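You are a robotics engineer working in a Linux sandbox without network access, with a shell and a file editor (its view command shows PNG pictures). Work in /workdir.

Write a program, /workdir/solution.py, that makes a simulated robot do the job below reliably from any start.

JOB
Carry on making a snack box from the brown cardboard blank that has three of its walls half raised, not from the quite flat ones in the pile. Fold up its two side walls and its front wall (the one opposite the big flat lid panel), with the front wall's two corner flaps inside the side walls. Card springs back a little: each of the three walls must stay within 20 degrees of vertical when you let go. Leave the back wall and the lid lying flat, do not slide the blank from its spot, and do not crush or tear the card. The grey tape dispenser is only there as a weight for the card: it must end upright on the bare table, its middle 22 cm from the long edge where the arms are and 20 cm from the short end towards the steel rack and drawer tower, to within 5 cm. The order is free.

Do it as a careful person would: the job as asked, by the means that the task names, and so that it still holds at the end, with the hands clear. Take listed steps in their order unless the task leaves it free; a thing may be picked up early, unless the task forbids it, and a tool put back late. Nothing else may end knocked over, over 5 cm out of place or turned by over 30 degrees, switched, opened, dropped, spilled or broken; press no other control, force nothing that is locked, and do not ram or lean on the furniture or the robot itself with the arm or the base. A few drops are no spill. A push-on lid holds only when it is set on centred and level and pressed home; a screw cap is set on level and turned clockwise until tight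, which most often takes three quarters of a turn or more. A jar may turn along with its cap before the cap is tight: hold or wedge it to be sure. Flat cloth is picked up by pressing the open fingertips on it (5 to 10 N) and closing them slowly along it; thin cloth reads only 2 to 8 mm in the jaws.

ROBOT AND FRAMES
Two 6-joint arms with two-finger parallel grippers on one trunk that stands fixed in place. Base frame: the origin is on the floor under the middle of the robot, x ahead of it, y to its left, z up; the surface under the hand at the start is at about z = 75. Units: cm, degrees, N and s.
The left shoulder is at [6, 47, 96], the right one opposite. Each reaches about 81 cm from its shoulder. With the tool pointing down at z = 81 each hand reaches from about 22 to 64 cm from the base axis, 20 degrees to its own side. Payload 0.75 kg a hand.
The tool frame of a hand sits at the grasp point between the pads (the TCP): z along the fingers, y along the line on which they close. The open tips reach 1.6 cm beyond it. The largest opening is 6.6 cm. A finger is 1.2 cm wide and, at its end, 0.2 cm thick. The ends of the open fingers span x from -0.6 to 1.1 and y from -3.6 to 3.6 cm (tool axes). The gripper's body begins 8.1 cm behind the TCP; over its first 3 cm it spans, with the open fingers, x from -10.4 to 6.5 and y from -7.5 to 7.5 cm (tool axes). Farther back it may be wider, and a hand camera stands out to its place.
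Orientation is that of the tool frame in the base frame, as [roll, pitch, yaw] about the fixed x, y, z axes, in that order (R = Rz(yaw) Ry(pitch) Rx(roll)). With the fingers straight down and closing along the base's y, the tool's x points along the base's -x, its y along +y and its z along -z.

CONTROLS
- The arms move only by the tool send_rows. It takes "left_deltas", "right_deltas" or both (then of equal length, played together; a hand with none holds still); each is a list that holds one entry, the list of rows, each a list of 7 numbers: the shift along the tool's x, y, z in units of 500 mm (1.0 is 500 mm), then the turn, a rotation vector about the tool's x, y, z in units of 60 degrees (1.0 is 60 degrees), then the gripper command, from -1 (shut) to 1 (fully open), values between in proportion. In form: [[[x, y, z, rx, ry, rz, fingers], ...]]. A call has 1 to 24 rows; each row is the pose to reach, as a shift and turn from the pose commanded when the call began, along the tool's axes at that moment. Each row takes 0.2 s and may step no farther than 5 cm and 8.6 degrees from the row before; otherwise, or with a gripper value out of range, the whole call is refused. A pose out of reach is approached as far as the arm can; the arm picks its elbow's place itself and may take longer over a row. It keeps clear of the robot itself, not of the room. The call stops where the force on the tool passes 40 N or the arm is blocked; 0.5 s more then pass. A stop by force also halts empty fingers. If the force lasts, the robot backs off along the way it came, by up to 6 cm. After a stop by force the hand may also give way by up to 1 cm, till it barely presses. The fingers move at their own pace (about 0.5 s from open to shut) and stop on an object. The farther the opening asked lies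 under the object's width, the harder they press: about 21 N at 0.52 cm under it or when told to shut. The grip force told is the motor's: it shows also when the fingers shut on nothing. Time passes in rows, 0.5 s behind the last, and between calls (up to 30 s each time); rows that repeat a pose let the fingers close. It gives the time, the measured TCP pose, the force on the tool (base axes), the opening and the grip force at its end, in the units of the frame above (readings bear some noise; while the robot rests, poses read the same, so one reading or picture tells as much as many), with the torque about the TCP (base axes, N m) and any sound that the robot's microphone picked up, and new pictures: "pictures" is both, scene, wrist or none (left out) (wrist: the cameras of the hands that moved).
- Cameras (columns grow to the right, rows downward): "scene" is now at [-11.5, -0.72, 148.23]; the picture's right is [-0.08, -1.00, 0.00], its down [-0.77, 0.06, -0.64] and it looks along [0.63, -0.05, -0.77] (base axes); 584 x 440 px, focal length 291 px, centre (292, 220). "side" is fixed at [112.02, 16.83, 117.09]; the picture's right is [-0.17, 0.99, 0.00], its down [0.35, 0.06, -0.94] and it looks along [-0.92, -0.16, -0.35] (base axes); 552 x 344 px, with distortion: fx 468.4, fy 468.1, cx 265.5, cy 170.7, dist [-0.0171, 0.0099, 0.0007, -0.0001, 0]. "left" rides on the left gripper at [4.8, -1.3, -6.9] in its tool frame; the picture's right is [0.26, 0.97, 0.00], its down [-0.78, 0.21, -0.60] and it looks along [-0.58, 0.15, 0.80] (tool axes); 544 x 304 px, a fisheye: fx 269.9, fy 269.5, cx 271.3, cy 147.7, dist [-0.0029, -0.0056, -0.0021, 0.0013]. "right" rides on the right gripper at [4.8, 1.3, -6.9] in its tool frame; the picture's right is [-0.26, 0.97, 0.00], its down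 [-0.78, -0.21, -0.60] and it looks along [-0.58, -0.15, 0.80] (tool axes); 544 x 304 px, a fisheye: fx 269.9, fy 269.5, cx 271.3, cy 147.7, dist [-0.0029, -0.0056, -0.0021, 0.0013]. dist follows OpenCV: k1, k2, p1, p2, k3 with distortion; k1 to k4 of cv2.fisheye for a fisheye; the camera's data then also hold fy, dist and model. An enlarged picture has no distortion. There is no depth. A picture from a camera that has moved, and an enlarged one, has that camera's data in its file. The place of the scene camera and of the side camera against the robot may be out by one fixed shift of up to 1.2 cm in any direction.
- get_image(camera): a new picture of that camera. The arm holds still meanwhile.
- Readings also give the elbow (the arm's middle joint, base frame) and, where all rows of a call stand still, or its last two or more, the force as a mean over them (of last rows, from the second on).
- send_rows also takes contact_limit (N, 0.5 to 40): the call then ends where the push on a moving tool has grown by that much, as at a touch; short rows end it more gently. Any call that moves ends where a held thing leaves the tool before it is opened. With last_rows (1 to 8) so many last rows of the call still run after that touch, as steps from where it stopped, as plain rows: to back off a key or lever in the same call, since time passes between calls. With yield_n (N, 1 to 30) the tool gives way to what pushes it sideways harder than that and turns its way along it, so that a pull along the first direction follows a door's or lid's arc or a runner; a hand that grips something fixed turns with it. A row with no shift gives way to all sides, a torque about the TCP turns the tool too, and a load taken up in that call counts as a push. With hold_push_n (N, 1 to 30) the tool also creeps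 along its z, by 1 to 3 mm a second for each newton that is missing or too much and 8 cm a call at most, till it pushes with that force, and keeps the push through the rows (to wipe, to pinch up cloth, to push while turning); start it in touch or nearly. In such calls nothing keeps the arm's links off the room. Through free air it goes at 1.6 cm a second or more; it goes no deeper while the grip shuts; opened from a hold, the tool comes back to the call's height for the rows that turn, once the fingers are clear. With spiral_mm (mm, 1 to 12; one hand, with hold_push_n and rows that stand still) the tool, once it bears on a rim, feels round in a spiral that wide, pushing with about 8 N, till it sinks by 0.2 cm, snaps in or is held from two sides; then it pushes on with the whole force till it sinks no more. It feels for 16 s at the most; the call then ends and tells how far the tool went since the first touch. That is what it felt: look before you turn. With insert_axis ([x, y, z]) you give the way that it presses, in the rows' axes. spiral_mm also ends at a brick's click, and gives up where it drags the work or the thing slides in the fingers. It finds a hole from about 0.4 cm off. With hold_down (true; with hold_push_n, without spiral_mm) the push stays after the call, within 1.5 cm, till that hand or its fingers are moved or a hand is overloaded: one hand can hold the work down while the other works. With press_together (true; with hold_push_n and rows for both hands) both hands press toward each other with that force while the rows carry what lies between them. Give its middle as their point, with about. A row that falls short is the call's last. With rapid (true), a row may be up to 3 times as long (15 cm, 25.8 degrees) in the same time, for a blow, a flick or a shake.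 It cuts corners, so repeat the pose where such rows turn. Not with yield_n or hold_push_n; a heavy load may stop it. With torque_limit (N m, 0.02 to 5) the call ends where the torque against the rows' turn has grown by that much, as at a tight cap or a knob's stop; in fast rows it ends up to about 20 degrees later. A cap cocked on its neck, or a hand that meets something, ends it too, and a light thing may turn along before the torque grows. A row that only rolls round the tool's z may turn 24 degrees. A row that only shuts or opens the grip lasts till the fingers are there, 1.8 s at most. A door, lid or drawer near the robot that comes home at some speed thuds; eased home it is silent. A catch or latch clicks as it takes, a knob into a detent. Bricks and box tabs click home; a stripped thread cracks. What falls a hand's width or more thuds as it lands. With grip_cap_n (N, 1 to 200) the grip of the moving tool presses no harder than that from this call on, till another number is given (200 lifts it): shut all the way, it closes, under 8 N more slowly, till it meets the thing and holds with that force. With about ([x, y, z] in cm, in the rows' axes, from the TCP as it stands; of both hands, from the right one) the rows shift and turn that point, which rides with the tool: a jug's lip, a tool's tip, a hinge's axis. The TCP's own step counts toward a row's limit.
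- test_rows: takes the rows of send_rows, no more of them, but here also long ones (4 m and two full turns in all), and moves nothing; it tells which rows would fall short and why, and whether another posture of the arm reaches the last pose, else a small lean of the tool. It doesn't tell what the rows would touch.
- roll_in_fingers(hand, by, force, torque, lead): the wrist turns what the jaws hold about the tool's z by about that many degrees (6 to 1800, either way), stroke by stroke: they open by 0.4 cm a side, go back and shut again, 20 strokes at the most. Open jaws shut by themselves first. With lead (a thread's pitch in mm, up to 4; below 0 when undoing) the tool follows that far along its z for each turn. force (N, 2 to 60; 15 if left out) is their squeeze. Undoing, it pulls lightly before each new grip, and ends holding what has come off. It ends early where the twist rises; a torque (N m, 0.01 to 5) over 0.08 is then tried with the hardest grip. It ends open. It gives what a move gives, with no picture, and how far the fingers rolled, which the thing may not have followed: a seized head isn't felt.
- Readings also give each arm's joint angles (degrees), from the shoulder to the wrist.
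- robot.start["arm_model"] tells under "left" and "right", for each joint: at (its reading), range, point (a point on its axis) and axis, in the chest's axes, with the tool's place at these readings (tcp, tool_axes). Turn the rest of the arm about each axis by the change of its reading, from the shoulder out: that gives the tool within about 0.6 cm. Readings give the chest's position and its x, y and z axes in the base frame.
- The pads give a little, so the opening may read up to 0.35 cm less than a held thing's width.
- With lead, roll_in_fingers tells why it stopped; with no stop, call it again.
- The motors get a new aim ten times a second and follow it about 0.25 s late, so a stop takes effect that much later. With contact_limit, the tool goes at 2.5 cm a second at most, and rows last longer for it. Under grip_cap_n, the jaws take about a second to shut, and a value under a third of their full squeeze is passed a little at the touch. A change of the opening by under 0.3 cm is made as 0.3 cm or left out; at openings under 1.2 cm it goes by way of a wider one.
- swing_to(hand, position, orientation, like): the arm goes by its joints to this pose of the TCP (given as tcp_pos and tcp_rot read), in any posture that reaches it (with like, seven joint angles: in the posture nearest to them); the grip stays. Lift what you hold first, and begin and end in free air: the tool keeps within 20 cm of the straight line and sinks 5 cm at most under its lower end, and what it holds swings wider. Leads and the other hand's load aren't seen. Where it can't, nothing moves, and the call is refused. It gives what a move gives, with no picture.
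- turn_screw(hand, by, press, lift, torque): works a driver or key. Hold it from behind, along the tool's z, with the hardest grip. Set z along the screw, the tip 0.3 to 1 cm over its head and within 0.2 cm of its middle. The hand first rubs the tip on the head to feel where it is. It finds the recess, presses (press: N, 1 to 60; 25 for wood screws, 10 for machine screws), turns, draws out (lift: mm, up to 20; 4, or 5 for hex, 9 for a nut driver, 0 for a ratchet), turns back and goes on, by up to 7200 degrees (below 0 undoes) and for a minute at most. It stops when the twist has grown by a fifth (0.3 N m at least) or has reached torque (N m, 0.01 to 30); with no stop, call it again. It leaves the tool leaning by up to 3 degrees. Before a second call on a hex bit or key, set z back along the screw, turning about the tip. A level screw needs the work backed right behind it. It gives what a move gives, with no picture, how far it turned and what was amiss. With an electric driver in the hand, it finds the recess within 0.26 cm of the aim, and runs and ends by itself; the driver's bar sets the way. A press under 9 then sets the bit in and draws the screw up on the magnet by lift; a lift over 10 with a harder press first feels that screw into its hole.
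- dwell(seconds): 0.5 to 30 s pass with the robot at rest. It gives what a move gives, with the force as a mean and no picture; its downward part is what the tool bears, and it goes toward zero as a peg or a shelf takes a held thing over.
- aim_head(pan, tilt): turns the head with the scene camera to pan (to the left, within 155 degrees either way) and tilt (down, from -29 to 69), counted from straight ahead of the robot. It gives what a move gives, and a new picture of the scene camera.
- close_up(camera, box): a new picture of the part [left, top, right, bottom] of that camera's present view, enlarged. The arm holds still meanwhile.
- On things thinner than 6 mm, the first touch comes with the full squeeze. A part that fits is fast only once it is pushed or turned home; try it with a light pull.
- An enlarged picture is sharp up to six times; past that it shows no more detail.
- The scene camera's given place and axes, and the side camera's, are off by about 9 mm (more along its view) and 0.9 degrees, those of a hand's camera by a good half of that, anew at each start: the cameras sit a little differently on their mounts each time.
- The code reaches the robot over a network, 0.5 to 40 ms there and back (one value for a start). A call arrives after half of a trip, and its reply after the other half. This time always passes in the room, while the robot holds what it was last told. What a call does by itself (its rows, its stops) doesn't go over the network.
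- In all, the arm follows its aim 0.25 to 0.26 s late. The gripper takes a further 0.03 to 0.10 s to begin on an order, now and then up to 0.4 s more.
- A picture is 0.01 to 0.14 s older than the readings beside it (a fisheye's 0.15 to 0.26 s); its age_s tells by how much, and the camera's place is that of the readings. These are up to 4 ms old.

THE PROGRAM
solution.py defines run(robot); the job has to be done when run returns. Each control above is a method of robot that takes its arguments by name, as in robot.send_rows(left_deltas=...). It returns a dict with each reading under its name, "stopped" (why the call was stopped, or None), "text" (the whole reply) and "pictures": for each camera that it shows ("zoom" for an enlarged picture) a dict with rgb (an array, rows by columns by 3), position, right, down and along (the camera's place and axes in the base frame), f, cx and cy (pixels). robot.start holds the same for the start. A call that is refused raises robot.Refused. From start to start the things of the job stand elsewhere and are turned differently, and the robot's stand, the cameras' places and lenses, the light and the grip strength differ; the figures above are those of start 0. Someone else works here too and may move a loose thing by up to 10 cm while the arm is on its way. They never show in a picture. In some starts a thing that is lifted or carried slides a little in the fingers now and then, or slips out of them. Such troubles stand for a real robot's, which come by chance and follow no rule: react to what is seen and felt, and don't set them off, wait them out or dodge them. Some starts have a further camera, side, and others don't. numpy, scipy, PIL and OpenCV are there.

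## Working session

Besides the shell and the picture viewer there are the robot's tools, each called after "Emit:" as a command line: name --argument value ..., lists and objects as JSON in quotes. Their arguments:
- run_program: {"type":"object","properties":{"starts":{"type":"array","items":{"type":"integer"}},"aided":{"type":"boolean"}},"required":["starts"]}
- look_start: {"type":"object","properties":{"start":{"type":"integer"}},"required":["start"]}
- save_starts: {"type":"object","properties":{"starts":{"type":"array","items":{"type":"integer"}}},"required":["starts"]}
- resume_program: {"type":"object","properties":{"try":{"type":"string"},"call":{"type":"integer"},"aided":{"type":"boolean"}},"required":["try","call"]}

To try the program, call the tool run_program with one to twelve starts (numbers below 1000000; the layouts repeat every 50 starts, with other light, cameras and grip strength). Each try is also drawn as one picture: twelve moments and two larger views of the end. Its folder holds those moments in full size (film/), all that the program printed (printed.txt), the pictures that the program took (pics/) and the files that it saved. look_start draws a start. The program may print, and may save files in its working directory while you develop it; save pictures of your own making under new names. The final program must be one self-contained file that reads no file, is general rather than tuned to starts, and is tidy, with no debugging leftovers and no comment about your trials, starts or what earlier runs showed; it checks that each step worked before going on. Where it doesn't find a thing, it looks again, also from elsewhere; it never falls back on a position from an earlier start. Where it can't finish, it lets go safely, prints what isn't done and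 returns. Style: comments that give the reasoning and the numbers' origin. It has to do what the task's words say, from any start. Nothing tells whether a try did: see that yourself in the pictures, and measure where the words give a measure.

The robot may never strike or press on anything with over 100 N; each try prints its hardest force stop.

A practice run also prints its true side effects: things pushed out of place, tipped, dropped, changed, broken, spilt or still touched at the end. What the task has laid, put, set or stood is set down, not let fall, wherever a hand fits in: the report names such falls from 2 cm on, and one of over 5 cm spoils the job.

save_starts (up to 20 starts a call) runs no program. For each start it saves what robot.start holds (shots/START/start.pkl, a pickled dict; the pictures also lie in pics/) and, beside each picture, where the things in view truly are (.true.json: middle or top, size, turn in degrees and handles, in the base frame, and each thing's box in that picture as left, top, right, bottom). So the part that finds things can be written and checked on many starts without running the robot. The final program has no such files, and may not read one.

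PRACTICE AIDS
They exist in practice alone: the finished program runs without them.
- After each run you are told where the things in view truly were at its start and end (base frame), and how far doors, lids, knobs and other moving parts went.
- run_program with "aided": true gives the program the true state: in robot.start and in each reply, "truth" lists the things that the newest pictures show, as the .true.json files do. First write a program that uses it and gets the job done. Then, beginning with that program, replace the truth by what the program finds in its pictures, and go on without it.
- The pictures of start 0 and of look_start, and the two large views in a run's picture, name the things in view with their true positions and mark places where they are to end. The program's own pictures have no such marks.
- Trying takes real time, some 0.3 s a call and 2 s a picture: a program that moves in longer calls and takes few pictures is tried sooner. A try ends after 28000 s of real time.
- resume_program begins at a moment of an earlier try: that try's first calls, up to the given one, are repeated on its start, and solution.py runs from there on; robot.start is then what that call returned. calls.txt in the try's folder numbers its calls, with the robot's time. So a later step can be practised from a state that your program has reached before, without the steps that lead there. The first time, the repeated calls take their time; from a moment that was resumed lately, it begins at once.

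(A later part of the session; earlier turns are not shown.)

View /workdir/view/s.png

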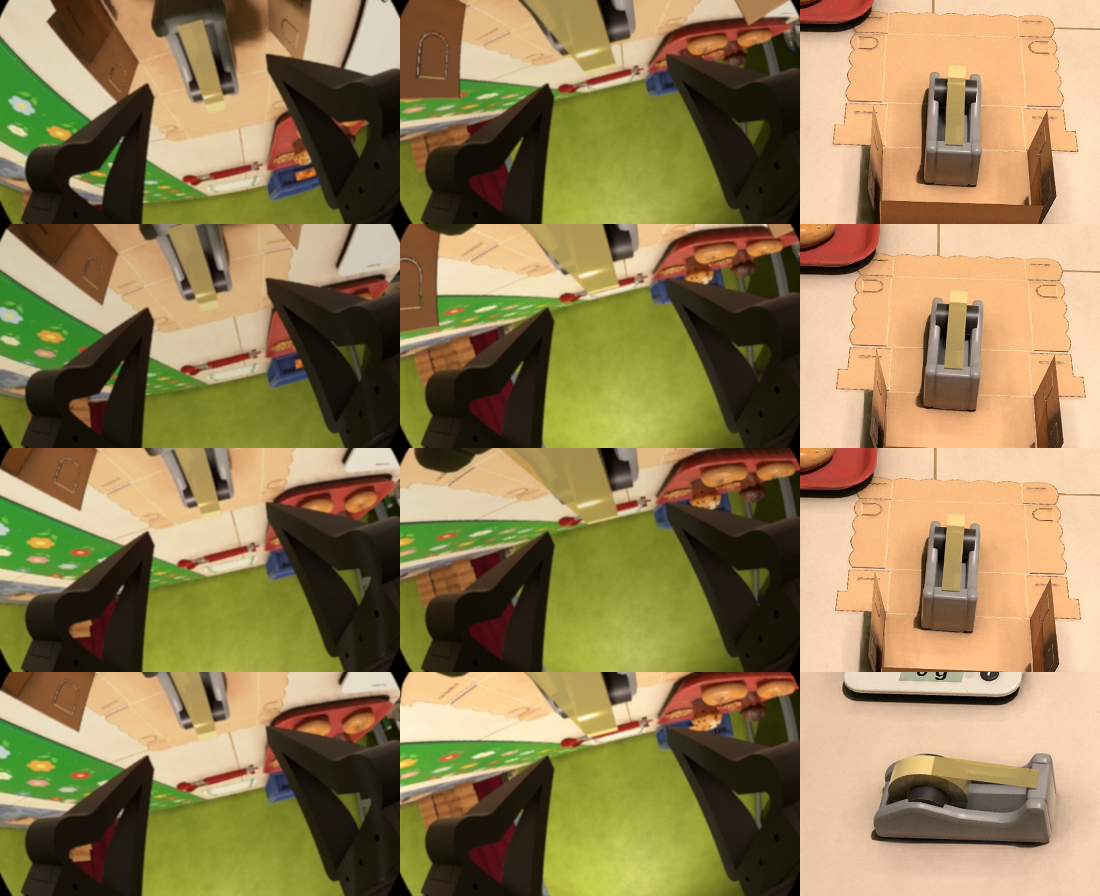

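```bash
cd /workdir && cmp solution.py /tmp/final_v1.py && echo same && wc -l solution.py && sed -n 1,420p solution.py
```

```text
same
1231 solution.py
"""Fold up three walls of a half-folded snack box, then put the tape dispenser on its spot.

The cameras give no depth, so each thing is found by laying a model of its edges on a picture.
The scene camera tells where the things are and how far the walls stand up. Before each touch the
hand's own camera tells where the hand truly is among them, since its readings are a centimetre off.
The joints are soft and sticky, so all moves are planned in joint angles and commanded ahead.

All lengths are in cm and all angles in degrees.
"""
import cv2
import numpy as np
from scipy.spatial.transform import Rotation


# ---------------------------------------------------------------- small tools

class Trouble(Exception):
    """A step did not work and cannot be mended; the text says which."""


def turn(vector):
    """The rotation matrix of a rotation vector."""
    return Rotation.from_rotvec(vector, degrees=True).as_matrix()


def turn_of(matrix):
    """The rotation vector of a rotation matrix."""
    return Rotation.from_matrix(matrix).as_rotvec(degrees=True)


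def about_z(angle):
    return turn([0.0, 0.0, angle])


def wrap(angle, period=360.0):
    return (angle + period / 2) % period - period / 2


def length(vector):
    return float(np.linalg.norm(vector))


def leaning(heading, lean):
    """The tool's axes when the fingers point down and `lean` degrees towards `heading`.

    The jaws close level and across the heading; the hand camera is on the trailing side.
    """
    return about_z(heading) @ turn([0.0, 180.0 - lean, 0.0])



# ---------------------------------------------------------------- pictures

class View:
    """A picture, its camera and the edges that it shows."""

    def __init__(self, picture, faint=2.0):
        self.rgb = picture["rgb"]
        self.size = np.array(self.rgb.shape[1::-1])
        self.position = np.array(picture["position"], float)
        self.axes = turn(turn_of(np.array([picture[name] for name in ("right", "down", "along")])))
        self.focal = np.array([picture["f"], picture.get("fy", picture["f"])])
        self.centre = np.array([picture["cx"], picture["cy"]]) - 0.5     # pixels count from their middles
        self.fisheye = picture["dist"][:4] if picture.get("model") == "fisheye" else None
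        self.edges = edges_of(self.rgb, faint)
        self.clear = np.pad(np.ones(self.size[::-1] - 6, np.float32), 3)    # the filters spoil the outer 3 pixels

    def pixels(self, points):
        """Where these points appear in the picture, through a plain lens or OpenCV's fisheye."""
        seen = (np.asarray(points) - self.position) @ self.axes.T
        across, ahead = seen[..., :2], seen[..., 2:]
        if self.fisheye is None:
            return self.centre + self.focal * across / np.maximum(ahead, 1e-3)
        radius = np.linalg.norm(across, axis=-1, keepdims=True) + 1e-9
        angle = np.arctan2(radius, ahead)
        bent = angle * np.polyval([*self.fisheye[::-1], 1.0], angle ** 2)
        return self.centre + self.focal * across * bent / radius

    def shows(self, points):
        return sample(self.clear, self.pixels(points)) > 0.5

    def blank_out(self, outline):
        """Take no more notice of what lies in this polygon of pixels or just beside it."""
        outline = [np.round(outline).astype(np.int32)]
        cv2.fillPoly(self.clear, outline, 0.0)
        cv2.polylines(self.clear, outline, True, 0.0, 7)
        self.edges *= self.clear[..., None]

    def correct(self, shift, vector, pivot):
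        """Move the camera so that things appear where `carried` had to bring them to fit."""
        self.position = (self.position - pivot - shift) @ turn(vector) + pivot
        self.axes = self.axes @ turn(vector)

    def lines(self, pieces):
        """The middles, normals and lengths of short pieces of edge, in pixels."""
        ends = self.pixels(pieces)
        along = ends[..., 1, :] - ends[..., 0, :]
        size = np.linalg.norm(along, axis=-1) + 1e-9
        return ends.mean(axis=-2), along[..., ::-1] * [1, -1] / size[..., None], size

    def blurred(self, blur):
        """The edges spread sideways, scaled so that a clear line still counts 1 along its middle."""
        return cv2.GaussianBlur(self.edges, (0, 0), blur) * np.float32(np.sqrt(2 * np.pi) * blur)


def sample(image, pixels):
    """The image's values between its pixels; zero outside."""
    grid = pixels.reshape(-1, pixels.shape[-2], 2).astype(np.float32)
    values = cv2.remap(image, grid, None, cv2.INTER_LINEAR)
    return values.reshape(pixels.shape[:-1] + image.shape[2:])


def edges_of(rgb, faint):
    """Thin edges as their strength (0 to 1), and that times cosine and sine of twice their angle.

    Twice the angle is the same on both sides of a crease, so lines and steps are found alike,
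    whichever side is the brighter. Colour counts: glare leaves little else of card on the table.
    """
    smooth = cv2.GaussianBlur(rgb.astype(np.float32), (0, 0), 0.8)
    dx, dy = (cv2.Sobel(smooth, cv2.CV_32F, *order) / 8 for order in ((1, 0), (0, 1)))
    cos2, sin2 = (dx * dx - dy * dy).mean(axis=2), 2 * (dx * dy).mean(axis=2)
    power, angle = np.hypot(cos2, sin2), np.arctan2(sin2, cos2)
    grid, across = np.dstack(np.indices(power.shape)[::-1]), np.dstack([np.cos(angle / 2), np.sin(angle / 2)])
    crest = (power >= sample(power, grid + across)) & (power > sample(power, grid - across))
    # An edge counts half at `faint` grey levels a pixel, or at three times the grain if that is more.
    strength = crest * power / (power + max(faint ** 2, 9 * np.median(power)))
    return np.dstack([strength, strength * np.cos(angle), strength * np.sin(angle)]).astype(np.float32)


def agreement(edges, pixels, normals):
    """How much edge lies at these pixels with its normal within about 25 degrees of `normals`."""
    found, x, y = sample(edges, pixels), normals[..., 0], normals[..., 1]
    aligned = found[..., 1] * (x * x - y * y) + found[..., 2] * 2 * x * y
    return np.clip((aligned - 0.6 * found[..., 0]) / 0.4, 0, 1)     # 0.6 is the cosine of twice that angle


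# ---------------------------------------------------------------- shapes and their fitting

class Shape:
    """Edges in short pieces that a camera may find, and triangles that may hide them."""

    def __init__(self, pieces=(), faces=()):
        self.pieces, self.faces = np.reshape(pieces, (-1, 2, 3)), np.reshape(faces, (-1, 3, 3))

    def __add__(self, other):
        return Shape(np.r_[self.pieces, other.pieces], np.r_[self.faces, other.faces])

    def moved(self, position, rotation=np.eye(3)):
        return Shape(self.pieces @ rotation.T + position, self.faces @ rotation.T + position)

    def seen_by(self, view, others=None):
        """The pieces that are in the picture and behind no face, of this shape or of `others`."""
        corners = (self if others is None else self + others).faces - view.position
        rays = self.pieces.mean(axis=1) - view.position
        sides = np.einsum("rk,fck->rfc", rays, np.cross(corners, np.roll(corners, 1, axis=1)))
        through = np.all(sides > 0, axis=2) | np.all(sides < 0, axis=2)
        normals = np.cross(corners[:, 1] - corners[:, 0], corners[:, 2] - corners[:, 0])
        part = np.sum(normals * corners[:, 0], axis=1) / (rays @ normals.T + 1e-12)
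        # A face less than 0.15 cm in front of a piece is the one that the piece lies on.
        hidden = through & (part > 0) & (part < 1 - 0.15 / np.linalg.norm(rays, axis=1)[:, None])
        return ~hidden.any(axis=1) & view.shows(self.pieces).all(axis=1)


def line(*points, step=0.6):
    """An open line of edges through the points."""
    pieces = []
    for start, end in zip(points, points[1:]):
        marks = np.linspace(start, end, int(length(np.subtract(end, start)) / step) + 2)
        pieces += list(zip(marks, marks[1:]))
    return Shape(pieces)


def sheet(*corners):
    """A flat face with an edge all round; all of it must be in sight from the first corner."""
    fan = [(corners[0], a, b) for a, b in zip(corners[1:], corners[2:])]
    return line(*corners, corners[0]) + Shape(faces=fan)


def prism(profile, along, eye, rounded=False):
    """A flat face, anticlockwise about the vector `along`, drawn out by that vector.

    Its edges are its outline for a camera at `eye`, and the rims of its ends unless they are rounded.
    """
    profile = np.array(profile, float)
    ahead = np.roll(profile, -1, axis=0)
    facing = np.sum(np.cross(ahead - profile, along) * (eye - profile), axis=1) > 0
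    ends = (0.0, (eye - profile[0]) @ along < 0), (1.0, (eye - profile[0] - along) @ along > 0)
    shape = Shape(faces=np.r_[sheet(*profile).faces, sheet(*profile).faces + along])
    for index, (here, after) in enumerate(zip(profile, ahead)):
        shape += Shape(faces=[(here, after, after + along), (here, after + along, here + along)])
        if facing[index] != facing[index - 1]:
            shape += line(here, here + along)
        for part, end_facing in ends:
            if facing[index] != end_facing or (end_facing and not rounded):
                shape += line(here + part * along, after + part * along)
    return shape


def arc(x, y, radius, first, last, count):
    """Points on a circle, from the angle `first` to `last`."""
    angles = np.radians(np.linspace(first, last, count))
    return list(zip(x + radius * np.cos(angles), y + radius * np.sin(angles)))


def support(view, pieces, edges=None):
    """The part of the pieces' length along which the picture shows an edge.

    No piece counts for more than 6 pixels, lest what is near the camera outweigh all the rest.
    """
    middles, normals, sizes = view.lines(pieces)
    weights = np.minimum(sizes, 6.0)
    found = agreement(view.blurred(1.2) if edges is None else edges, middles, normals)
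    return np.sum(weights * found, axis=-1) / (weights.sum(axis=-1) + 1e-9)


def refine(view, model, values, spread, reaches):
    """Pull `model(values)` onto the edges that lie within a shrinking reach (in pixels) of it.

    `values` holds one candidate a row; `spread` tells how far from zero each may be expected.
    """
    nudges = np.r_[[0 * spread], np.diag(0.02 * spread)]        # small steps, for the slopes
    for reach in reaches:
        middles, normals, sizes = view.lines(model(values[:, None] + nudges))
        slopes = np.sum((middles[:, 1:] - middles[:, :1]) * normals[:, :1], axis=-1) / 0.02
        middles, normals, sizes = middles[:, 0], normals[:, 0], sizes[:, 0]
        offsets = np.arange(-2.5 * reach, 2.5 * reach + 0.1, 0.25 * max(reach, 2))
        probes = middles[:, None] + offsets[:, None, None] * normals[:, None]
        pull = agreement(view.edges, probes, normals[:, None]) * np.exp(-0.5 * (offsets[:, None] / reach) ** 2)
        pull *= offsets[1] - offsets[0]
        total = pull.sum(axis=1)
        misses = np.einsum("o,nom->nm", offsets, pull) / (total + 1e-9)
        # Neighbouring pieces err alike, so only 30 pixels of edge count as one measurement.
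        weights = total / (total + 0.2) * np.minimum(sizes, 6.0) / 30 / (0.5 * reach) ** 2
        normal = np.einsum("nim,nm,njm->nij", slopes, weights, slopes) + np.eye(len(spread))
        wanted = np.einsum("nim,nm->ni", slopes, weights * misses) - values / spread
        values = values + spread * np.linalg.solve(normal, wanted[..., None])[..., 0]
    return values


def search(view, model, spread, tries=4000):
    """The values that lay `model(values)` best on the picture's edges, and their support.

    Random values of that spread are ranked on blurred edges; the best twenty are refined.
    Of two that fit alike, the one nearer to zero wins.
    """
    spread = np.array(spread, float)
    values = spread * np.random.default_rng(0).normal(size=(tries, len(spread)))
    blurred = view.blurred(3.5)
    ranks = np.concatenate([support(view, model(values[first:first + 500])[:, ::2], blurred)
                            for first in range(0, tries, 500)])
    values = refine(view, model, values[np.argsort(-ranks)[:20]], spread, (6, 4, 3, 2, 1.5, 1.2, 1.2))
    supports = support(view, model(values))
    best = np.argmax(supports - 0.003 * np.sum((values / spread) ** 2, axis=1))
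    return values[best], float(supports[best])


def turns(vectors):
    """The rotation matrices of an array of rotation vectors."""
    return turn(vectors.reshape(-1, 3)).reshape(vectors.shape + (3,))


def carried(pieces, shifts, vectors, pivot):
    """The pieces turned about `pivot` and then shifted, once for each of the shifts and turns."""
    points = (pieces.reshape(-1, 3) - pivot) @ np.swapaxes(turns(vectors), -1, -2) + pivot + shifts[..., None, :]
    return points.reshape(shifts.shape[:-1] + pieces.shape)


# ---------------------------------------------------------------- the things
# A thing's pose is [x, y, heading]. All sizes were measured in pictures taken from many sides.

TABLE = 75.0
UP = np.array([0.0, 0.0, 1.0])


def direction(heading):
    """The level unit vector with that heading."""
    return about_z(heading)[:, 0]


def place(pose, points=(0.0, 0.0, 0.0)):
    """Points of a thing's own frame, when it stands on the table at that pose."""
    return np.asarray(points, float) @ about_z(pose[2]).T + [pose[0], pose[1], TABLE]


def local(pose, points):
    """The reverse of `place`."""
    return (np.asarray(points, float) - place(pose)) @ about_z(pose[2])


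def placed(pose, shape):
    return shape.moved(place(pose), about_z(pose[2]))


def block(x_from, x_to, y_from, y_to, heights=(0.0,)):
    """The corners of a rectangle, at each of the heights."""
    return np.array([(x, y, z) for z in heights
                     for x, y in ((x_from, y_from), (x_to, y_from), (x_to, y_to), (x_from, y_to))])


# The dispenser, about the middle of its foot; x runs from the cutter's tower to the roll.
DISPENSER_HALF = 7.5, 2.9
AXLE, ROLL_RADIUS, ROLL_WIDTH, HUB_RADIUS = (2.6, 3.85), 3.28, 1.9, 1.6
CHEEK = [(0, 0), (7.3, 0), (7.3, 2.15), (6.65, 3.3), (4.05, 4.65), (3.1, 4.85), (2.2, 4.5), (-0.4, 3.35),
         (-4.0, 2.9), (-5.35, 3.8), (-6.0, 5.4), (-7.45, 5.3), (-7.45, 0)]


def dispenser_shape(eye):
    """Two cheeks, the tower and floor between them, the roll on its hub, and the tape to the cutter."""
    def across(profile, left, right, rounded=True):
        return prism([(x, left, z) for x, z in profile], np.array([0.0, right - left, 0.0]), eye, rounded)

    tower, floor = [(-7.4, 0), (-6, 0), (-6, 5.35), (-7.4, 5.25)], [(-6, 0), (7.2, 0), (7.2, 1.9), (-6, 1.9)]
    body = across(CHEEK, 2.8, 1.8) + across(CHEEK, -1.8, -2.8) + across(tower, 1.8, -1.8) + across(floor, 1.8, -1.8)
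    roll = across(arc(*AXLE, ROLL_RADIUS, 0, 350, 36), 0.97, -0.97, rounded=False)
    hub = across(arc(*AXLE, HUB_RADIUS, 0, 340, 18), 2.3, -2.3)
    tape = sheet((2.03, 0.97, 7.08), (2.03, -0.97, 7.08), (-6.7, -0.97, 5.6), (-6.7, 0.97, 5.6))
    return body + roll + hub + tape


# The kitchen scale, about the middle of its foot; its display and button are at the -x end.
SCALE_HALF, SCALE_HEIGHT = (11.0, 8.5), 1.8


def scale_shape(eye):
    """A plate with round corners, a button and a display."""
    x, y, radius = SCALE_HALF[0] - 2.15, SCALE_HALF[1] - 2.2, 2.2
    corners = (x, y, 0), (-x, y, 90), (-x, -y, 180), (x, -y, 270)
    outline = [(*point, 0.25) for *middle, first in corners for point in arc(*middle, radius, first, first + 90, 5)]
    button = line(*[(*point, 1.95) for point in arc(-8.6, -5.5, 0.92, 0, 360, 17)])
    display = sheet(*block(-9.7, -7.35, -2.95, 3.1, [SCALE_HEIGHT]))
    return prism(outline, 1.35 * UP, eye) + button + display       # the rims are bevelled


# The blank, about the middle of its base; x runs from the front wall to the lid.
# Of each wall: the way in which it leans out, and how far from the middle its hinge lies.
WALLS = {"front": (180.0, 6.0), "right": (-90.0, 8.0), "left": (90.0, 8.0)}
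WALL_HEIGHT, HALF_RAISED = 6.87, 55.0


def wall_shape(name, angle):
    """A wall, raised by `angle` from the table, with its corner flaps or its locking tongues."""
    if name == "front":
        shape = sheet(*block(0, WALL_HEIGHT, -7.8, 7.8))
        for y in (-7.8, 7.8):
            shape += sheet((0.1, y, 0), (0.1, y, 5.85), (6.75, y, 5.85), (6.75, y, 0))
    else:
        shape = sheet(*block(0, WALL_HEIGHT, -5.9, 5.9))
        for y in (-3.5, 3.5):
            tongue = [(5.65, y - 1.12), *arc(3.95, y, 1.12, 270, 90, 7), (5.65, y + 1.12), (5.65, y - 1.12)]
            shape += line(*[(*point, 0) for point in tongue])
    outward, hinge = WALLS[name]
    return shape.moved(hinge * direction(outward) + 0.05 * UP, about_z(outward) @ turn([0, -angle, 0]))


def scallops(start, end, count, bulge):
    """The wavy border of the lid's skirts."""
    parts = np.linspace(0, 1, 5 * count + 1)
    humps = 1 - (2 * (parts * count % 1) - 1) ** 2
    return line(*(np.linspace(start, end, len(parts)) + np.outer(humps, bulge)), step=1.0)


def flat_shape():
    """The creases and the outline of what lies flat: the back wall with its flaps, and the lid."""
    shape = scallops((29.1, 8.33, 0), (29.1, -8.33, 0), 5, (0.5, 0, 0))
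    for x, half in ((6.0, 7.8), (13.0, 12.3), (25.3, 12.3)):
        shape += line((x, -half, 0), (x, half, 0))
    for side in (1, -1):
        flap = [(13, 7.8), (6.15, 7.8), (6.15, 13.7), (9.3, 13.7), (9.3, 12.6), (12.8, 12.6)]
        shape += line(*[(x, side * y, 0) for x, y in flap]) + line((13, side * 8.33, 0), (29.1, side * 8.33, 0))
        shape += scallops((13.1, side * 12.3, 0), (25.2, side * 12.3, 0), 4, (0, side * 0.5, 0))
    return shape.moved(0.05 * UP)


def blank_shape(angles):
    return sum((wall_shape(name, angle) for name, angle in angles.items()), flat_shape())

# ---------------------------------------------------------------- the arms

JOINTS = [0, 1, 3, 4, 5, 6]     # of the seven readings, the third is no joint
SHOULDER, ELBOW, PITCH = 1, 2, 4
# A joint rests short of its command by a bias (gravity) and by a dead band (friction) against
# the way it last moved. Both are measured in free air; the bias is learnt anew after each move.
JOINT_BIAS = np.array([0.0, -0.45, 0.15, -0.45, -0.7, 0.6])
JOINT_BAND = np.array([0.18, 1.08, 0.58, 0.36, 0.35, 0.32])
# The dispenser's weight turns each joint by this much per cm that a degree of it lifts the TCP.
JOINT_SAG = np.array([0.0, 1.3, 0.7, 0.5, 1.2, 0.0])
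# The readings are off the true joints by about this much, as measured with the hand cameras;
# the scene camera's place is off by up to 1.2 cm, of which `Scene.level` takes out most of the height.
JOINT_ERROR, FRAME_ERROR = np.array([1.0, 0.6, 0.9, 2.8, 1.8, 2.3]), np.array([1.2, 1.2, 0.4])
OPEN, SHUT = 1.0, -1.0
# The outline of an open finger in the tool's axes, measured in the hand cameras' pictures: its back,
# the two corners of its tip, its pad. TIP is the point between the two fingers' tips.
FINGER = np.array([(1.48, 4.88, -1.6), (0.8, 3.37, 1.8), (-0.2, 3.33, 1.7), (-1.89, 3.78, -3.2)])
HALF_OPENING, TIP = 3.3, np.array([0.3, 0.0, 1.75])


class Arm:
    """One arm, moved by poses of its tool in the frame of the scene camera's measurements.

    The readings come from the motors and are off the true hand by a centimetre and some degrees.
    `errors` holds what the hand camera has found: an angle for each joint, and the shift
    between the robot's frame and the scene camera's.
    """

    def __init__(self, robot, side):
        self.robot, self.side = robot, side
        model, chest = robot.start["arm_model"][side], np.array(robot.start["chest position"])
        self.zero = np.array(model["at"])[JOINTS]
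        self.limits = np.array(model["range"])[JOINTS]
        self.points = np.array(model["point"])[JOINTS] + chest
        self.axes = np.array([a / np.linalg.norm(a) for a in np.array(model["axis"])[JOINTS]])
        self.tool = np.array(model["tcp"]) + chest, turn(turn_of(np.array(model["tool_axes"]).T))
        self.shoulder, elbow, wrist = self.points[[1, 2, 4]]
        self.span = length(elbow - self.shoulder) + length(wrist - elbow)
        self.hand_length = length(self.tool[0] - wrist)
        self.errors, self.doubt = np.zeros(9), np.diag(np.r_[JOINT_ERROR, FRAME_ERROR] ** 2)
        self.mount, self.mount_support = np.zeros(6), 0.0
        self.bias, self.way = JOINT_BIAS.copy(), np.zeros(6)
        self.load = 0.0             # the part of the dispenser's weight that the hand bears
        self.grip = OPEN
```

```bash
cd /workdir && sed -n 420,830p solution.py
```

```text
        self.grip = OPEN
        self.read(robot.start)
        self.aim = self.joints      # where the joints were last meant to come to rest
        self.commanded = self.as_read(self.joints + self.bias)[:2]

    def read(self, reply):
        side = self.side
        self.reading = (np.array(reply[side + "_tcp_pos"]),
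                        Rotation.from_euler("xyz", reply[side + "_tcp_rot"], degrees=True).as_matrix())
        self.gap = reply[side + "_finger_gap"]
        # The pose is told more finely than the joint angles are.
        self.joints = self.inverse(*self.reading, np.array(reply[side + "_joint angles"])[JOINTS], self.as_read)

    def as_read(self, joints):
        """The tool's position, axes and Jacobian at these joint angles, as the robot reckons them."""
        rotation, offset, axes, points = np.eye(3), np.zeros(3), [], []
        for axis, point, angle in zip(self.axes, self.points, joints - self.zero):
            axes.append(rotation @ axis)
            points.append(rotation @ point + offset)
            step = turn(axis * angle)
            offset = offset + rotation @ (point - step @ point)
            rotation = rotation @ step
        position = rotation @ self.tool[0] + offset
        jacobian = np.vstack([np.radians(np.cross(axes, position - np.array(points)).T),
                              np.transpose(axes)])
        return position, rotation @ self.tool[1], jacobian

    def forward(self, joints):
        """The same, as they truly are."""
        position, rotation, jacobian = self.as_read(joints + self.errors[:6])
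        return position + self.errors[6:], rotation, jacobian

    def pose(self):
        return self.forward(self.joints)[:2]

    def wrist(self, joints):
        position, rotation, _ = self.forward(joints)
        return position - self.hand_length * rotation[:, 2]

    def inverse(self, position, rotation, joints, forward=None):
        """The joint angles near `joints` for a pose; a little damping keeps a stretched arm tame."""
        for _ in range(30):
            here, axes, jacobian = (forward or self.forward)(joints)
            miss = np.r_[position - here, turn_of(rotation @ axes.T)]
            step = np.linalg.solve(jacobian.T @ jacobian + 1e-5 * np.eye(6), jacobian.T @ miss)
            joints = joints + step * min(1.0, 15.0 / (np.abs(step).max() + 1e-9))
            joints = np.clip(joints, *self.limits.T)
            if np.abs(step).max() < 1e-3:
                break
        return joints

    def slack(self, position, rotation):
        """How far the wrist stays inside the reach of the stretched arm at this pose."""
        return self.span - length(position - self.hand_length * rotation[:, 2] - self.errors[6:] - self.shoulder)

    def expected_miss(self):
        """How the tool's pose depends on `errors`, and the covariance of what a picture will tell of it.

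        One picture places the hand to about 0.1 cm and 0.3 degrees.
        """
        slopes = np.c_[self.forward(self.joints)[2], np.eye(6, 3)]
        return slopes, slopes @ self.doubt @ slopes.T + np.diag([0.1] * 3 + [0.3] * 3) ** 2

    def correct(self, miss):
        """Take in by how much the hand was seen to be shifted and turned (a Kalman filter's step)."""
        slopes, covariance = self.expected_miss()
        gain = self.doubt @ slopes.T @ np.linalg.inv(covariance)
        self.errors = self.errors + gain @ miss
        # The errors change a little with posture and load, so the newest picture is to count most.
        self.doubt = self.doubt - gain @ slopes @ self.doubt + np.diag([0.1] * 3 + [0.3] * 3 + [0.1] * 3) ** 2

    def view(self):
        """A picture of the hand camera without the open fingers, placed where the hand truly is.

        The camera sits some 0.5 cm off its mount; the fingers' own outline in it tells by how much.
        """
        reply = self.robot.get_image(camera=self.side)
        picture, (position, rotation) = reply["pictures"][self.side], self.reading
        view, bold = View(picture), View(picture, faint=12.0)
        outline = (line(*FINGER, step=0.3) + line(*FINGER * [1, -1, 1], step=0.3)).moved(position, rotation)
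        mount, found = search(bold, lambda v: carried(outline.pieces, v[..., :3] @ rotation.T, v[..., 3:] @ rotation.T,
                                                      view.position), [0.45, 0.35, 0.5, 0.3, 0.3, 0.3], 2000)
        if found > self.mount_support:
            self.mount, self.mount_support = mount, found
        view.correct(rotation @ self.mount[:3], rotation @ self.mount[3:], view.position)
        for back, *tip, pad in (FINGER, FINGER * [1, -1, 1]):
            edge = line(tip[0] + 1.35 * (back - tip[0]), *tip, tip[1] + 1.7 * (pad - tip[1]))
            edge = view.pixels(edge.moved(position, rotation).pieces[:, 0])
            border, bottom = view.size[0] * (edge[0, 0] > view.centre[0]), view.size[1]
            view.blank_out(np.r_[edge, [(edge[-1, 0], bottom), (border, bottom), (border, edge[0, 1])]])
        truly, axes = self.pose()
        view.correct(position - truly, turn_of(rotation @ axes.T), truly)
        return view

    def command_for(self, joints):
        """The pose to command so that the joints come to rest at these angles."""
        sag = self.load * JOINT_SAG * self.as_read(joints)[2][2]
        band = self.way * JOINT_BAND * (1 + 0.35 * self.load)      # friction grows by a third under the load
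        return self.as_read(joints + self.bias + band + sag)[:2]

    def send(self, commands):
        """Play commanded poses as rows, 24 a call, in their units of 50 cm and 60 degrees.

        Returns why they were stopped, or None.
        """
        for first in range(0, len(commands), 24):
            here, axes = self.commanded
            part = commands[first:first + 24]
            rows = [np.r_[axes.T @ (p - here) / 50, turn_of(axes.T @ r) / 60, self.grip].tolist()
                    for p, r in part]
            reply = self.robot.send_rows(**{self.side + "_deltas": [rows]})
            self.read(reply)
            if reply["stopped"]:
                self.commanded = self.reading       # a stop sets it so
                return reply["stopped"]
            if "out of reach" in reply["text"]:     # a row that falls short ends the call where it got to
                self.commanded = self.command_for(self.joints)
                return "a pose was out of reach"
            self.commanded = part[-1]
        return None

    def follow(self, path, learn=False, load=None, ease=False):
        """Pass through these joint angles, each joint commanded ahead by what it is going to lag.

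        `learn` is for free air: what the joints miss at the end is taken into their bias.
        `load` is the part of the dispenser's weight that the hand is to bear at the end.
        With `ease`, shoulder and elbow are left in the middle of their dead bands.
        """
        loads = np.linspace(self.load, self.load if load is None else load, len(path))
        commands = [self.commanded]
        for last, aim, self.load in zip(path, path[1:], loads[1:]):
            self.way = np.where(np.abs(aim - last) > 0.1 / len(path), np.sign(aim - last), self.way)
            if ease and aim is path[-1]:
                self.way[SHOULDER] = 0
            commands += in_rows(commands[-1], self.command_for(aim))
        if ease:
            self.way[ELBOW] = 0
        # Two rows on the spot let the soft joints come to rest before they are read.
        commands += in_rows(commands[-1], self.command_for(path[-1])) * 2
        stopped = self.send(commands[1:])
        self.aim = self.joints if stopped else path[-1]
        if learn and not stopped:
            self.bias += 0.7 * np.clip(path[-1] - self.joints, -1.5, 1.5)
        return stopped

    def line(self, position, rotation, step):
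        """The joint angles along the straight way to a pose, about `step` cm apart."""
        here, axes = self.pose()
        shift, swing = position - here, turn_of(axes.T @ rotation)
        count = int(max(length(shift) / step, length(swing) / max(2 * step, 2.0))) + 1
        path = [self.joints]
        for part in np.arange(1, count + 1) / count:
            path.append(self.inverse(here + part * shift, axes @ turn(part * swing), path[-1]))
        return path

    def arc(self, wrist_joints, rotation, step):
        """The joint angles on the way on which the first three joints run evenly to new angles
        while the hand turns evenly to `rotation`; each turns by about `step` degrees at a time."""
        start, first = self.aim, self.forward(self.aim)[1]
        change, swing = wrist_joints - start[:3], turn_of(first.T @ rotation)
        count = int(max(np.abs(change).max(), length(swing) / 3) / step) + 1
        path = [start]
        for part in np.arange(1, count + 1) / count:
            joints = np.r_[start[:3] + part * change, path[-1][3:]]
            wanted = first @ turn(part * swing)
            path.append(self.inverse(self.wrist(joints) + self.hand_length * wanted[:, 2], wanted, joints))
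        return path

    def move(self, position, rotation, step, **how):
        return self.follow(self.line(position, rotation, step), **how)

    def go(self, position, rotation=None, step=2.5, within=None):
        """A move through free air; with `within` it is mended till the TCP is that near.

        The joints' friction alone may read as a force that stops it, so only the third stop counts.
        """
        rotation = self.forward(self.aim)[1] if rotation is None else rotation
        stops = 0
        for _ in range(5):
            stopped = self.move(position, rotation, step, learn=True)
            if stopped:
                stops += 1
                if stops > 2:
                    raise Trouble(f"the {self.side} arm was stopped: {stopped}")
            elif within is None or length(self.pose()[0] - position) < within:
                break

    def push(self, position, inward, step):
        """Push something along `inward` till the readings show the TCP at `position`.

        The soft joints give way to the push, so what is missing is added, never all of it at once.
        """
        aim, rotation = position, self.forward(self.aim)[1]
        for _ in range(5):
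            stopped = self.move(aim, rotation, step)
            short = (position - self.pose()[0]) @ inward
            if stopped or short < 0.1:
                break
            aim = aim + 0.7 * min(short, 1.0) * inward

    def set_grip(self, grip):
        """Open or shut the fingers on the spot; five rows give them twice the time that they need."""
        self.grip = grip
        self.send([self.commanded] * 5)

    def holds(self):
        """Whether the tape roll is still between the shut fingers; the pads give by less than 0.4 cm."""
        return self.gap > ROLL_WIDTH - 0.4

    def heading_to(self, point):
        """The heading of the stretched-out arm when it points at that place."""
        x, y = (point - self.shoulder)[:2]
        return np.degrees(np.arctan2(y, x))

    def park(self):
        """Up till the fingers are over all things, then aside, out of the scene camera's way.

        Nothing near the work is 8 cm high. A stretched arm also draws in as it rises, to stay in reach.
        """
        position, rotation = self.pose()
        if position[2] < TABLE + 13:
            position[2] = TABLE + 15
            position[:2] += max(4 - self.slack(position, rotation), 0) * -direction(self.heading_to(position))[:2]
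            self.go(position, rotation, step=1.5)
        self.grip = OPEN
        self.go(np.array([30.0, 38.0 * np.sign(self.shoulder[1]), TABLE + 25]), leaning(0, 0), step=3.5)


def in_rows(start, end):
    """The way between two commanded poses, cut to the 5 cm and 8.6 degrees allowed to a row."""
    swing = turn_of(start[1].T @ end[1])
    count = int(max(length(end[0] - start[0]) / 4.8, length(swing) / 8.3)) + 1
    return [(start[0] + part * (end[0] - start[0]), start[1] @ turn(part * swing))
            for part in np.arange(1, count + 1) / count]



# ---------------------------------------------------------------- finding the things

# A right fit has half of its edges in the picture or more (in a hand camera's, two fifths); chance
# gives a wrong one up to a third. A fit needs some 15 cm of edge to mean anything.
FOUND, FOUND_BY_HAND, FEWEST_PIECES = 0.4, 0.35, 30
HEAD_AIMS = (3.0, 52.0), (-10.0, 47.0), (16.0, 57.0)        # pan and tilt; the first shows all the work
# The box round each thing, for enlarging it.
ROOM = {"blank": block(-11, 31, -14, 14, (0, 5)), "dispenser": block(-8, 8, -4, 4, (0, 7)),
        "scale": block(-12, 12, -10, 10, (0, 2)), "table": block(-2, 40, -40, 2)}
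NO_LEVELLING = np.zeros(3), np.zeros(3), np.zeros(3)


class Scene:
    """Where the things are, as last seen by the scene camera with both arms out of its way."""

    def __init__(self, robot):
        self.robot = robot
        self.poses = {}
        self.angles = dict.fromkeys(WALLS, HALF_RAISED)
        self.aim, self.overview = None, None
        self.levelling = NO_LEVELLING

    def shape(self, name, pose, eye):
        """The named thing at that pose, for a camera at `eye`."""
        if name == "blank":
            return placed(pose, blank_shape(self.angles))
        if name == "table":     # about the corner between the arms' long edge and the short end on their left
            return placed(pose, line((50, 0, 0), (0, 0, 0), (0, -60, 0)))
        return placed(pose, (scale_shape if name == "scale" else dispenser_shape)(local(pose, eye)))

    def shapes(self, eye, without=None):
        return sum((self.shape(name, pose, eye) for name, pose in self.poses.items() if name != without), Shape())

    def pieces(self, view, name, pose):
        """The edges of a thing at that pose that the view can show, with the other things in place."""
        shape = self.shape(name, pose, view.position)
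        return shape.pieces[shape.seen_by(view, self.shapes(view.position, without=name))]

    def enlarged(self, name, pose, margin=0.0, aim=HEAD_AIMS[0]):
        """An enlarged picture of the place of a thing and `margin` cm round it."""
        if aim != self.aim:
            self.aim, self.overview = aim, View(self.robot.aim_head(pan=aim[0], tilt=aim[1])["pictures"]["scene"])
        points = place(pose, ROOM[name])[:, None] + block(-margin, margin, -margin, margin)
        pixels = np.clip(self.overview.pixels(points.reshape(-1, 3)), 10, self.overview.size - 10)
        box = np.r_[pixels.min(axis=0) - 10, pixels.max(axis=0) + 10].astype(int).tolist()
        reply = self.robot.close_up(camera="scene", box=box)
        # The table's rim is a bold edge, with fainter ones just under it.
        view = View(reply["pictures"]["zoom"], faint=20.0 if name == "table" else 2.0)
        view.correct(*self.levelling)
        return view

    def fit(self, view, name, pose, spread, tries=4000):
        """The pose of a thing near `pose`, and its support."""
        pieces = self.pieces(view, name, pose)
        if len(pieces) < FEWEST_PIECES:
            return pose, 0.0
        change, found = search(view, lambda v: carried(pieces, v * [1, 1, 0], v * UP, place(pose)), spread, tries)
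        return pose + change, found

    def find(self, name, guess=None, distance=2.0):
        """Find a thing about `distance` from where it is guessed or was last seen. If it is not there,
        look ever farther round and at all headings, with the head turned other ways."""
        guess = np.array(self.poses[name] if guess is None else guess, float)
        for look, aim in enumerate(HEAD_AIMS[:1] + HEAD_AIMS):
            spread = distance + 4.0 * look
            view = self.enlarged(name, guess, 2 * spread, aim)
            headings = ([0], [0, -25, 25], range(0, 360, 30), range(0, 360, 30))[look]
            fits = [self.fit(view, name, guess + heading * UP, [spread, spread, 8.0], int(2000 + 150 * spread ** 2))
                    for heading in headings]
            pose, found = max(fits, key=lambda fit: fit[1])
            view = self.enlarged(name, pose, aim=aim)
            if not self.poses:
                self.level(view, name, pose)
            pose, found = self.fit(view, name, pose, [0.4, 0.4, 1.5], 500)
            if found > FOUND:
                self.poses[name] = np.r_[pose[:2], wrap(pose[2])]
                return view
            if not self.poses:
                self.levelling = NO_LEVELLING
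        raise Trouble(f"the {name} was not found")

    def level(self, view, name, pose):
        """The camera's given place is off by 1 to 2 cm and a degree, which would stretch all distances
        by some 2 percent. The known size of the first thing found tells the true height and tilt."""
        pieces = self.pieces(view, name, pose)
        if len(pieces):
            change, _ = search(view, lambda v: carried(pieces, v[..., :3], v[..., 3:], place(pose)),
                               [1.0, 1.0, 1.2, 0.6, 0.6, 0.6], 6000)
            self.levelling = change[:3], change[3:], place(pose)
            view.correct(*self.levelling)

    def measure_walls(self):
        """Find the blank again, and the angle of each wall that explains most of the picture's edges."""
        view = self.find("blank", distance=0.7)
        pose = self.poses["blank"]
        for name in WALLS:
            rest = placed(pose, blank_shape({other: self.angles[other] for other in WALLS if other != name}))
            if "dispenser" in self.poses:
                rest += self.shape("dispenser", self.poses["dispenser"], view.position)
            rest = Shape(rest.pieces[rest.seen_by(view)], rest.faces)
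            angles, scores = np.arange(45.0, 100.0), []
            for angle in angles:
                wall = placed(pose, wall_shape(name, angle))
                shown = Shape(rest.pieces).seen_by(view, wall), wall.seen_by(view, rest)
                scores.append(explained(view, np.r_[rest.pieces[shown[0]], wall.pieces[shown[1]]]))
            self.angles[name] = float(angles[np.argmax(np.convolve(scores - np.min(scores), [1, 2, 1], "same"))])

    def sight(self, arm, name):
        """Learn from the hand camera where the hand truly is among the things.

        Returns False, and learns nothing, if the named thing is no longer where it was seen.
        """
        view, pivot = arm.view(), arm.pose()[0]
        spread = 1.3 * np.sqrt(np.diag(arm.expected_miss()[1]))
        miss = np.zeros(6)
        # A wide search first; then a narrow one, for which it is better known what hides what.
        for tries in (int(1000 + 3000 * spread[:3].mean()), 500):
            shapes = self.shapes(view.position, without="table")
            pieces = shapes.pieces[shapes.seen_by(view)]
            if len(pieces) < FEWEST_PIECES:
                return False
            change, found = search(view, lambda v: carried(pieces, v[..., :3], v[..., 3:], pivot), spread, tries)
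            view.correct(change[:3], change[3:], pivot)
            miss, pivot, spread = miss - change, pivot - change[:3], np.array([0.3] * 3 + [1.0] * 3)
        pieces = self.pieces(view, name, self.poses[name])
        there = float(support(view, pieces[None])[0]) if len(pieces) else 0.0
        if min(found, there) < FOUND_BY_HAND:
            return False
        arm.correct(miss)
        return True


def explained(view, pieces):
    """The length of the picture's edges that lie on the pieces, less that of the pieces with no edge.

    Drawing them makes sure that a wall seen edge-on does not count one line twice. The pieces with
    no edge tell a wall from its shadow, whose border looks like a top edge but has no ends.
    The 0.1 is what the grain alone gives a pixel.
    """
    drawn = np.zeros(view.size[::-1], np.uint8)
    cv2.polylines(drawn, np.round(16 * view.pixels(pieces)).astype(np.int32), False, 1, 2, shift=4)
    middles, normals, sizes = view.lines(pieces)
    bare = np.clip(1 - 2 * agreement(view.blurred(1.2), middles, normals), 0, 1)
    return float(np.sum(view.edges[drawn > 0, 0] - 0.1) - 0.75 * np.sum(sizes * bare))


# ---------------------------------------------------------------- fingers on things

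def touching(point, outward, rotation, top):
    """The TCP's place when the shut fingers touch an upright face that ends at the height `top`.

    They touch it above `point`, and their lowest corner is at that point's height.
    """
    edges = np.r_[np.linspace(FINGER[1], FINGER[0], 15), np.linspace(FINGER[2], FINGER[3], 15)] - [0, HALF_OPENING, 0]
    edges = np.r_[edges, edges * [1, -1, 1]] @ rotation.T
    lowest = edges[:, 2].min()
    beside = edges[edges[:, 2] - lowest <= top - point[2]]
    return point - np.r_[beside[np.argmin(beside @ outward), :2], lowest]


def steepest(arm, tip, heading, slack, least=20):
    """The tool's axes with the least lean that leaves the arm that slack, with the fingertips at `tip`."""
    rotations = [leaning(heading, lean) for lean in range(least, 55, 5)]
    return next((r for r in rotations if arm.slack(tip - r @ TIP, r) >= slack), rotations[-1])


def pushing_axes(arm, tip, inward, swerve, least):
    """The tool's axes for a push, headed up to `swerve` off `inward` towards the way that the arm points."""
    return steepest(arm, tip, inward + np.clip(wrap(arm.heading_to(tip) - inward), -swerve, swerve), 6.0, least)


def roll_hold(end, lean, radius):
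    """The TCP and the tool's axes, in the dispenser's frame, for pinching the faces of the tape roll.
```

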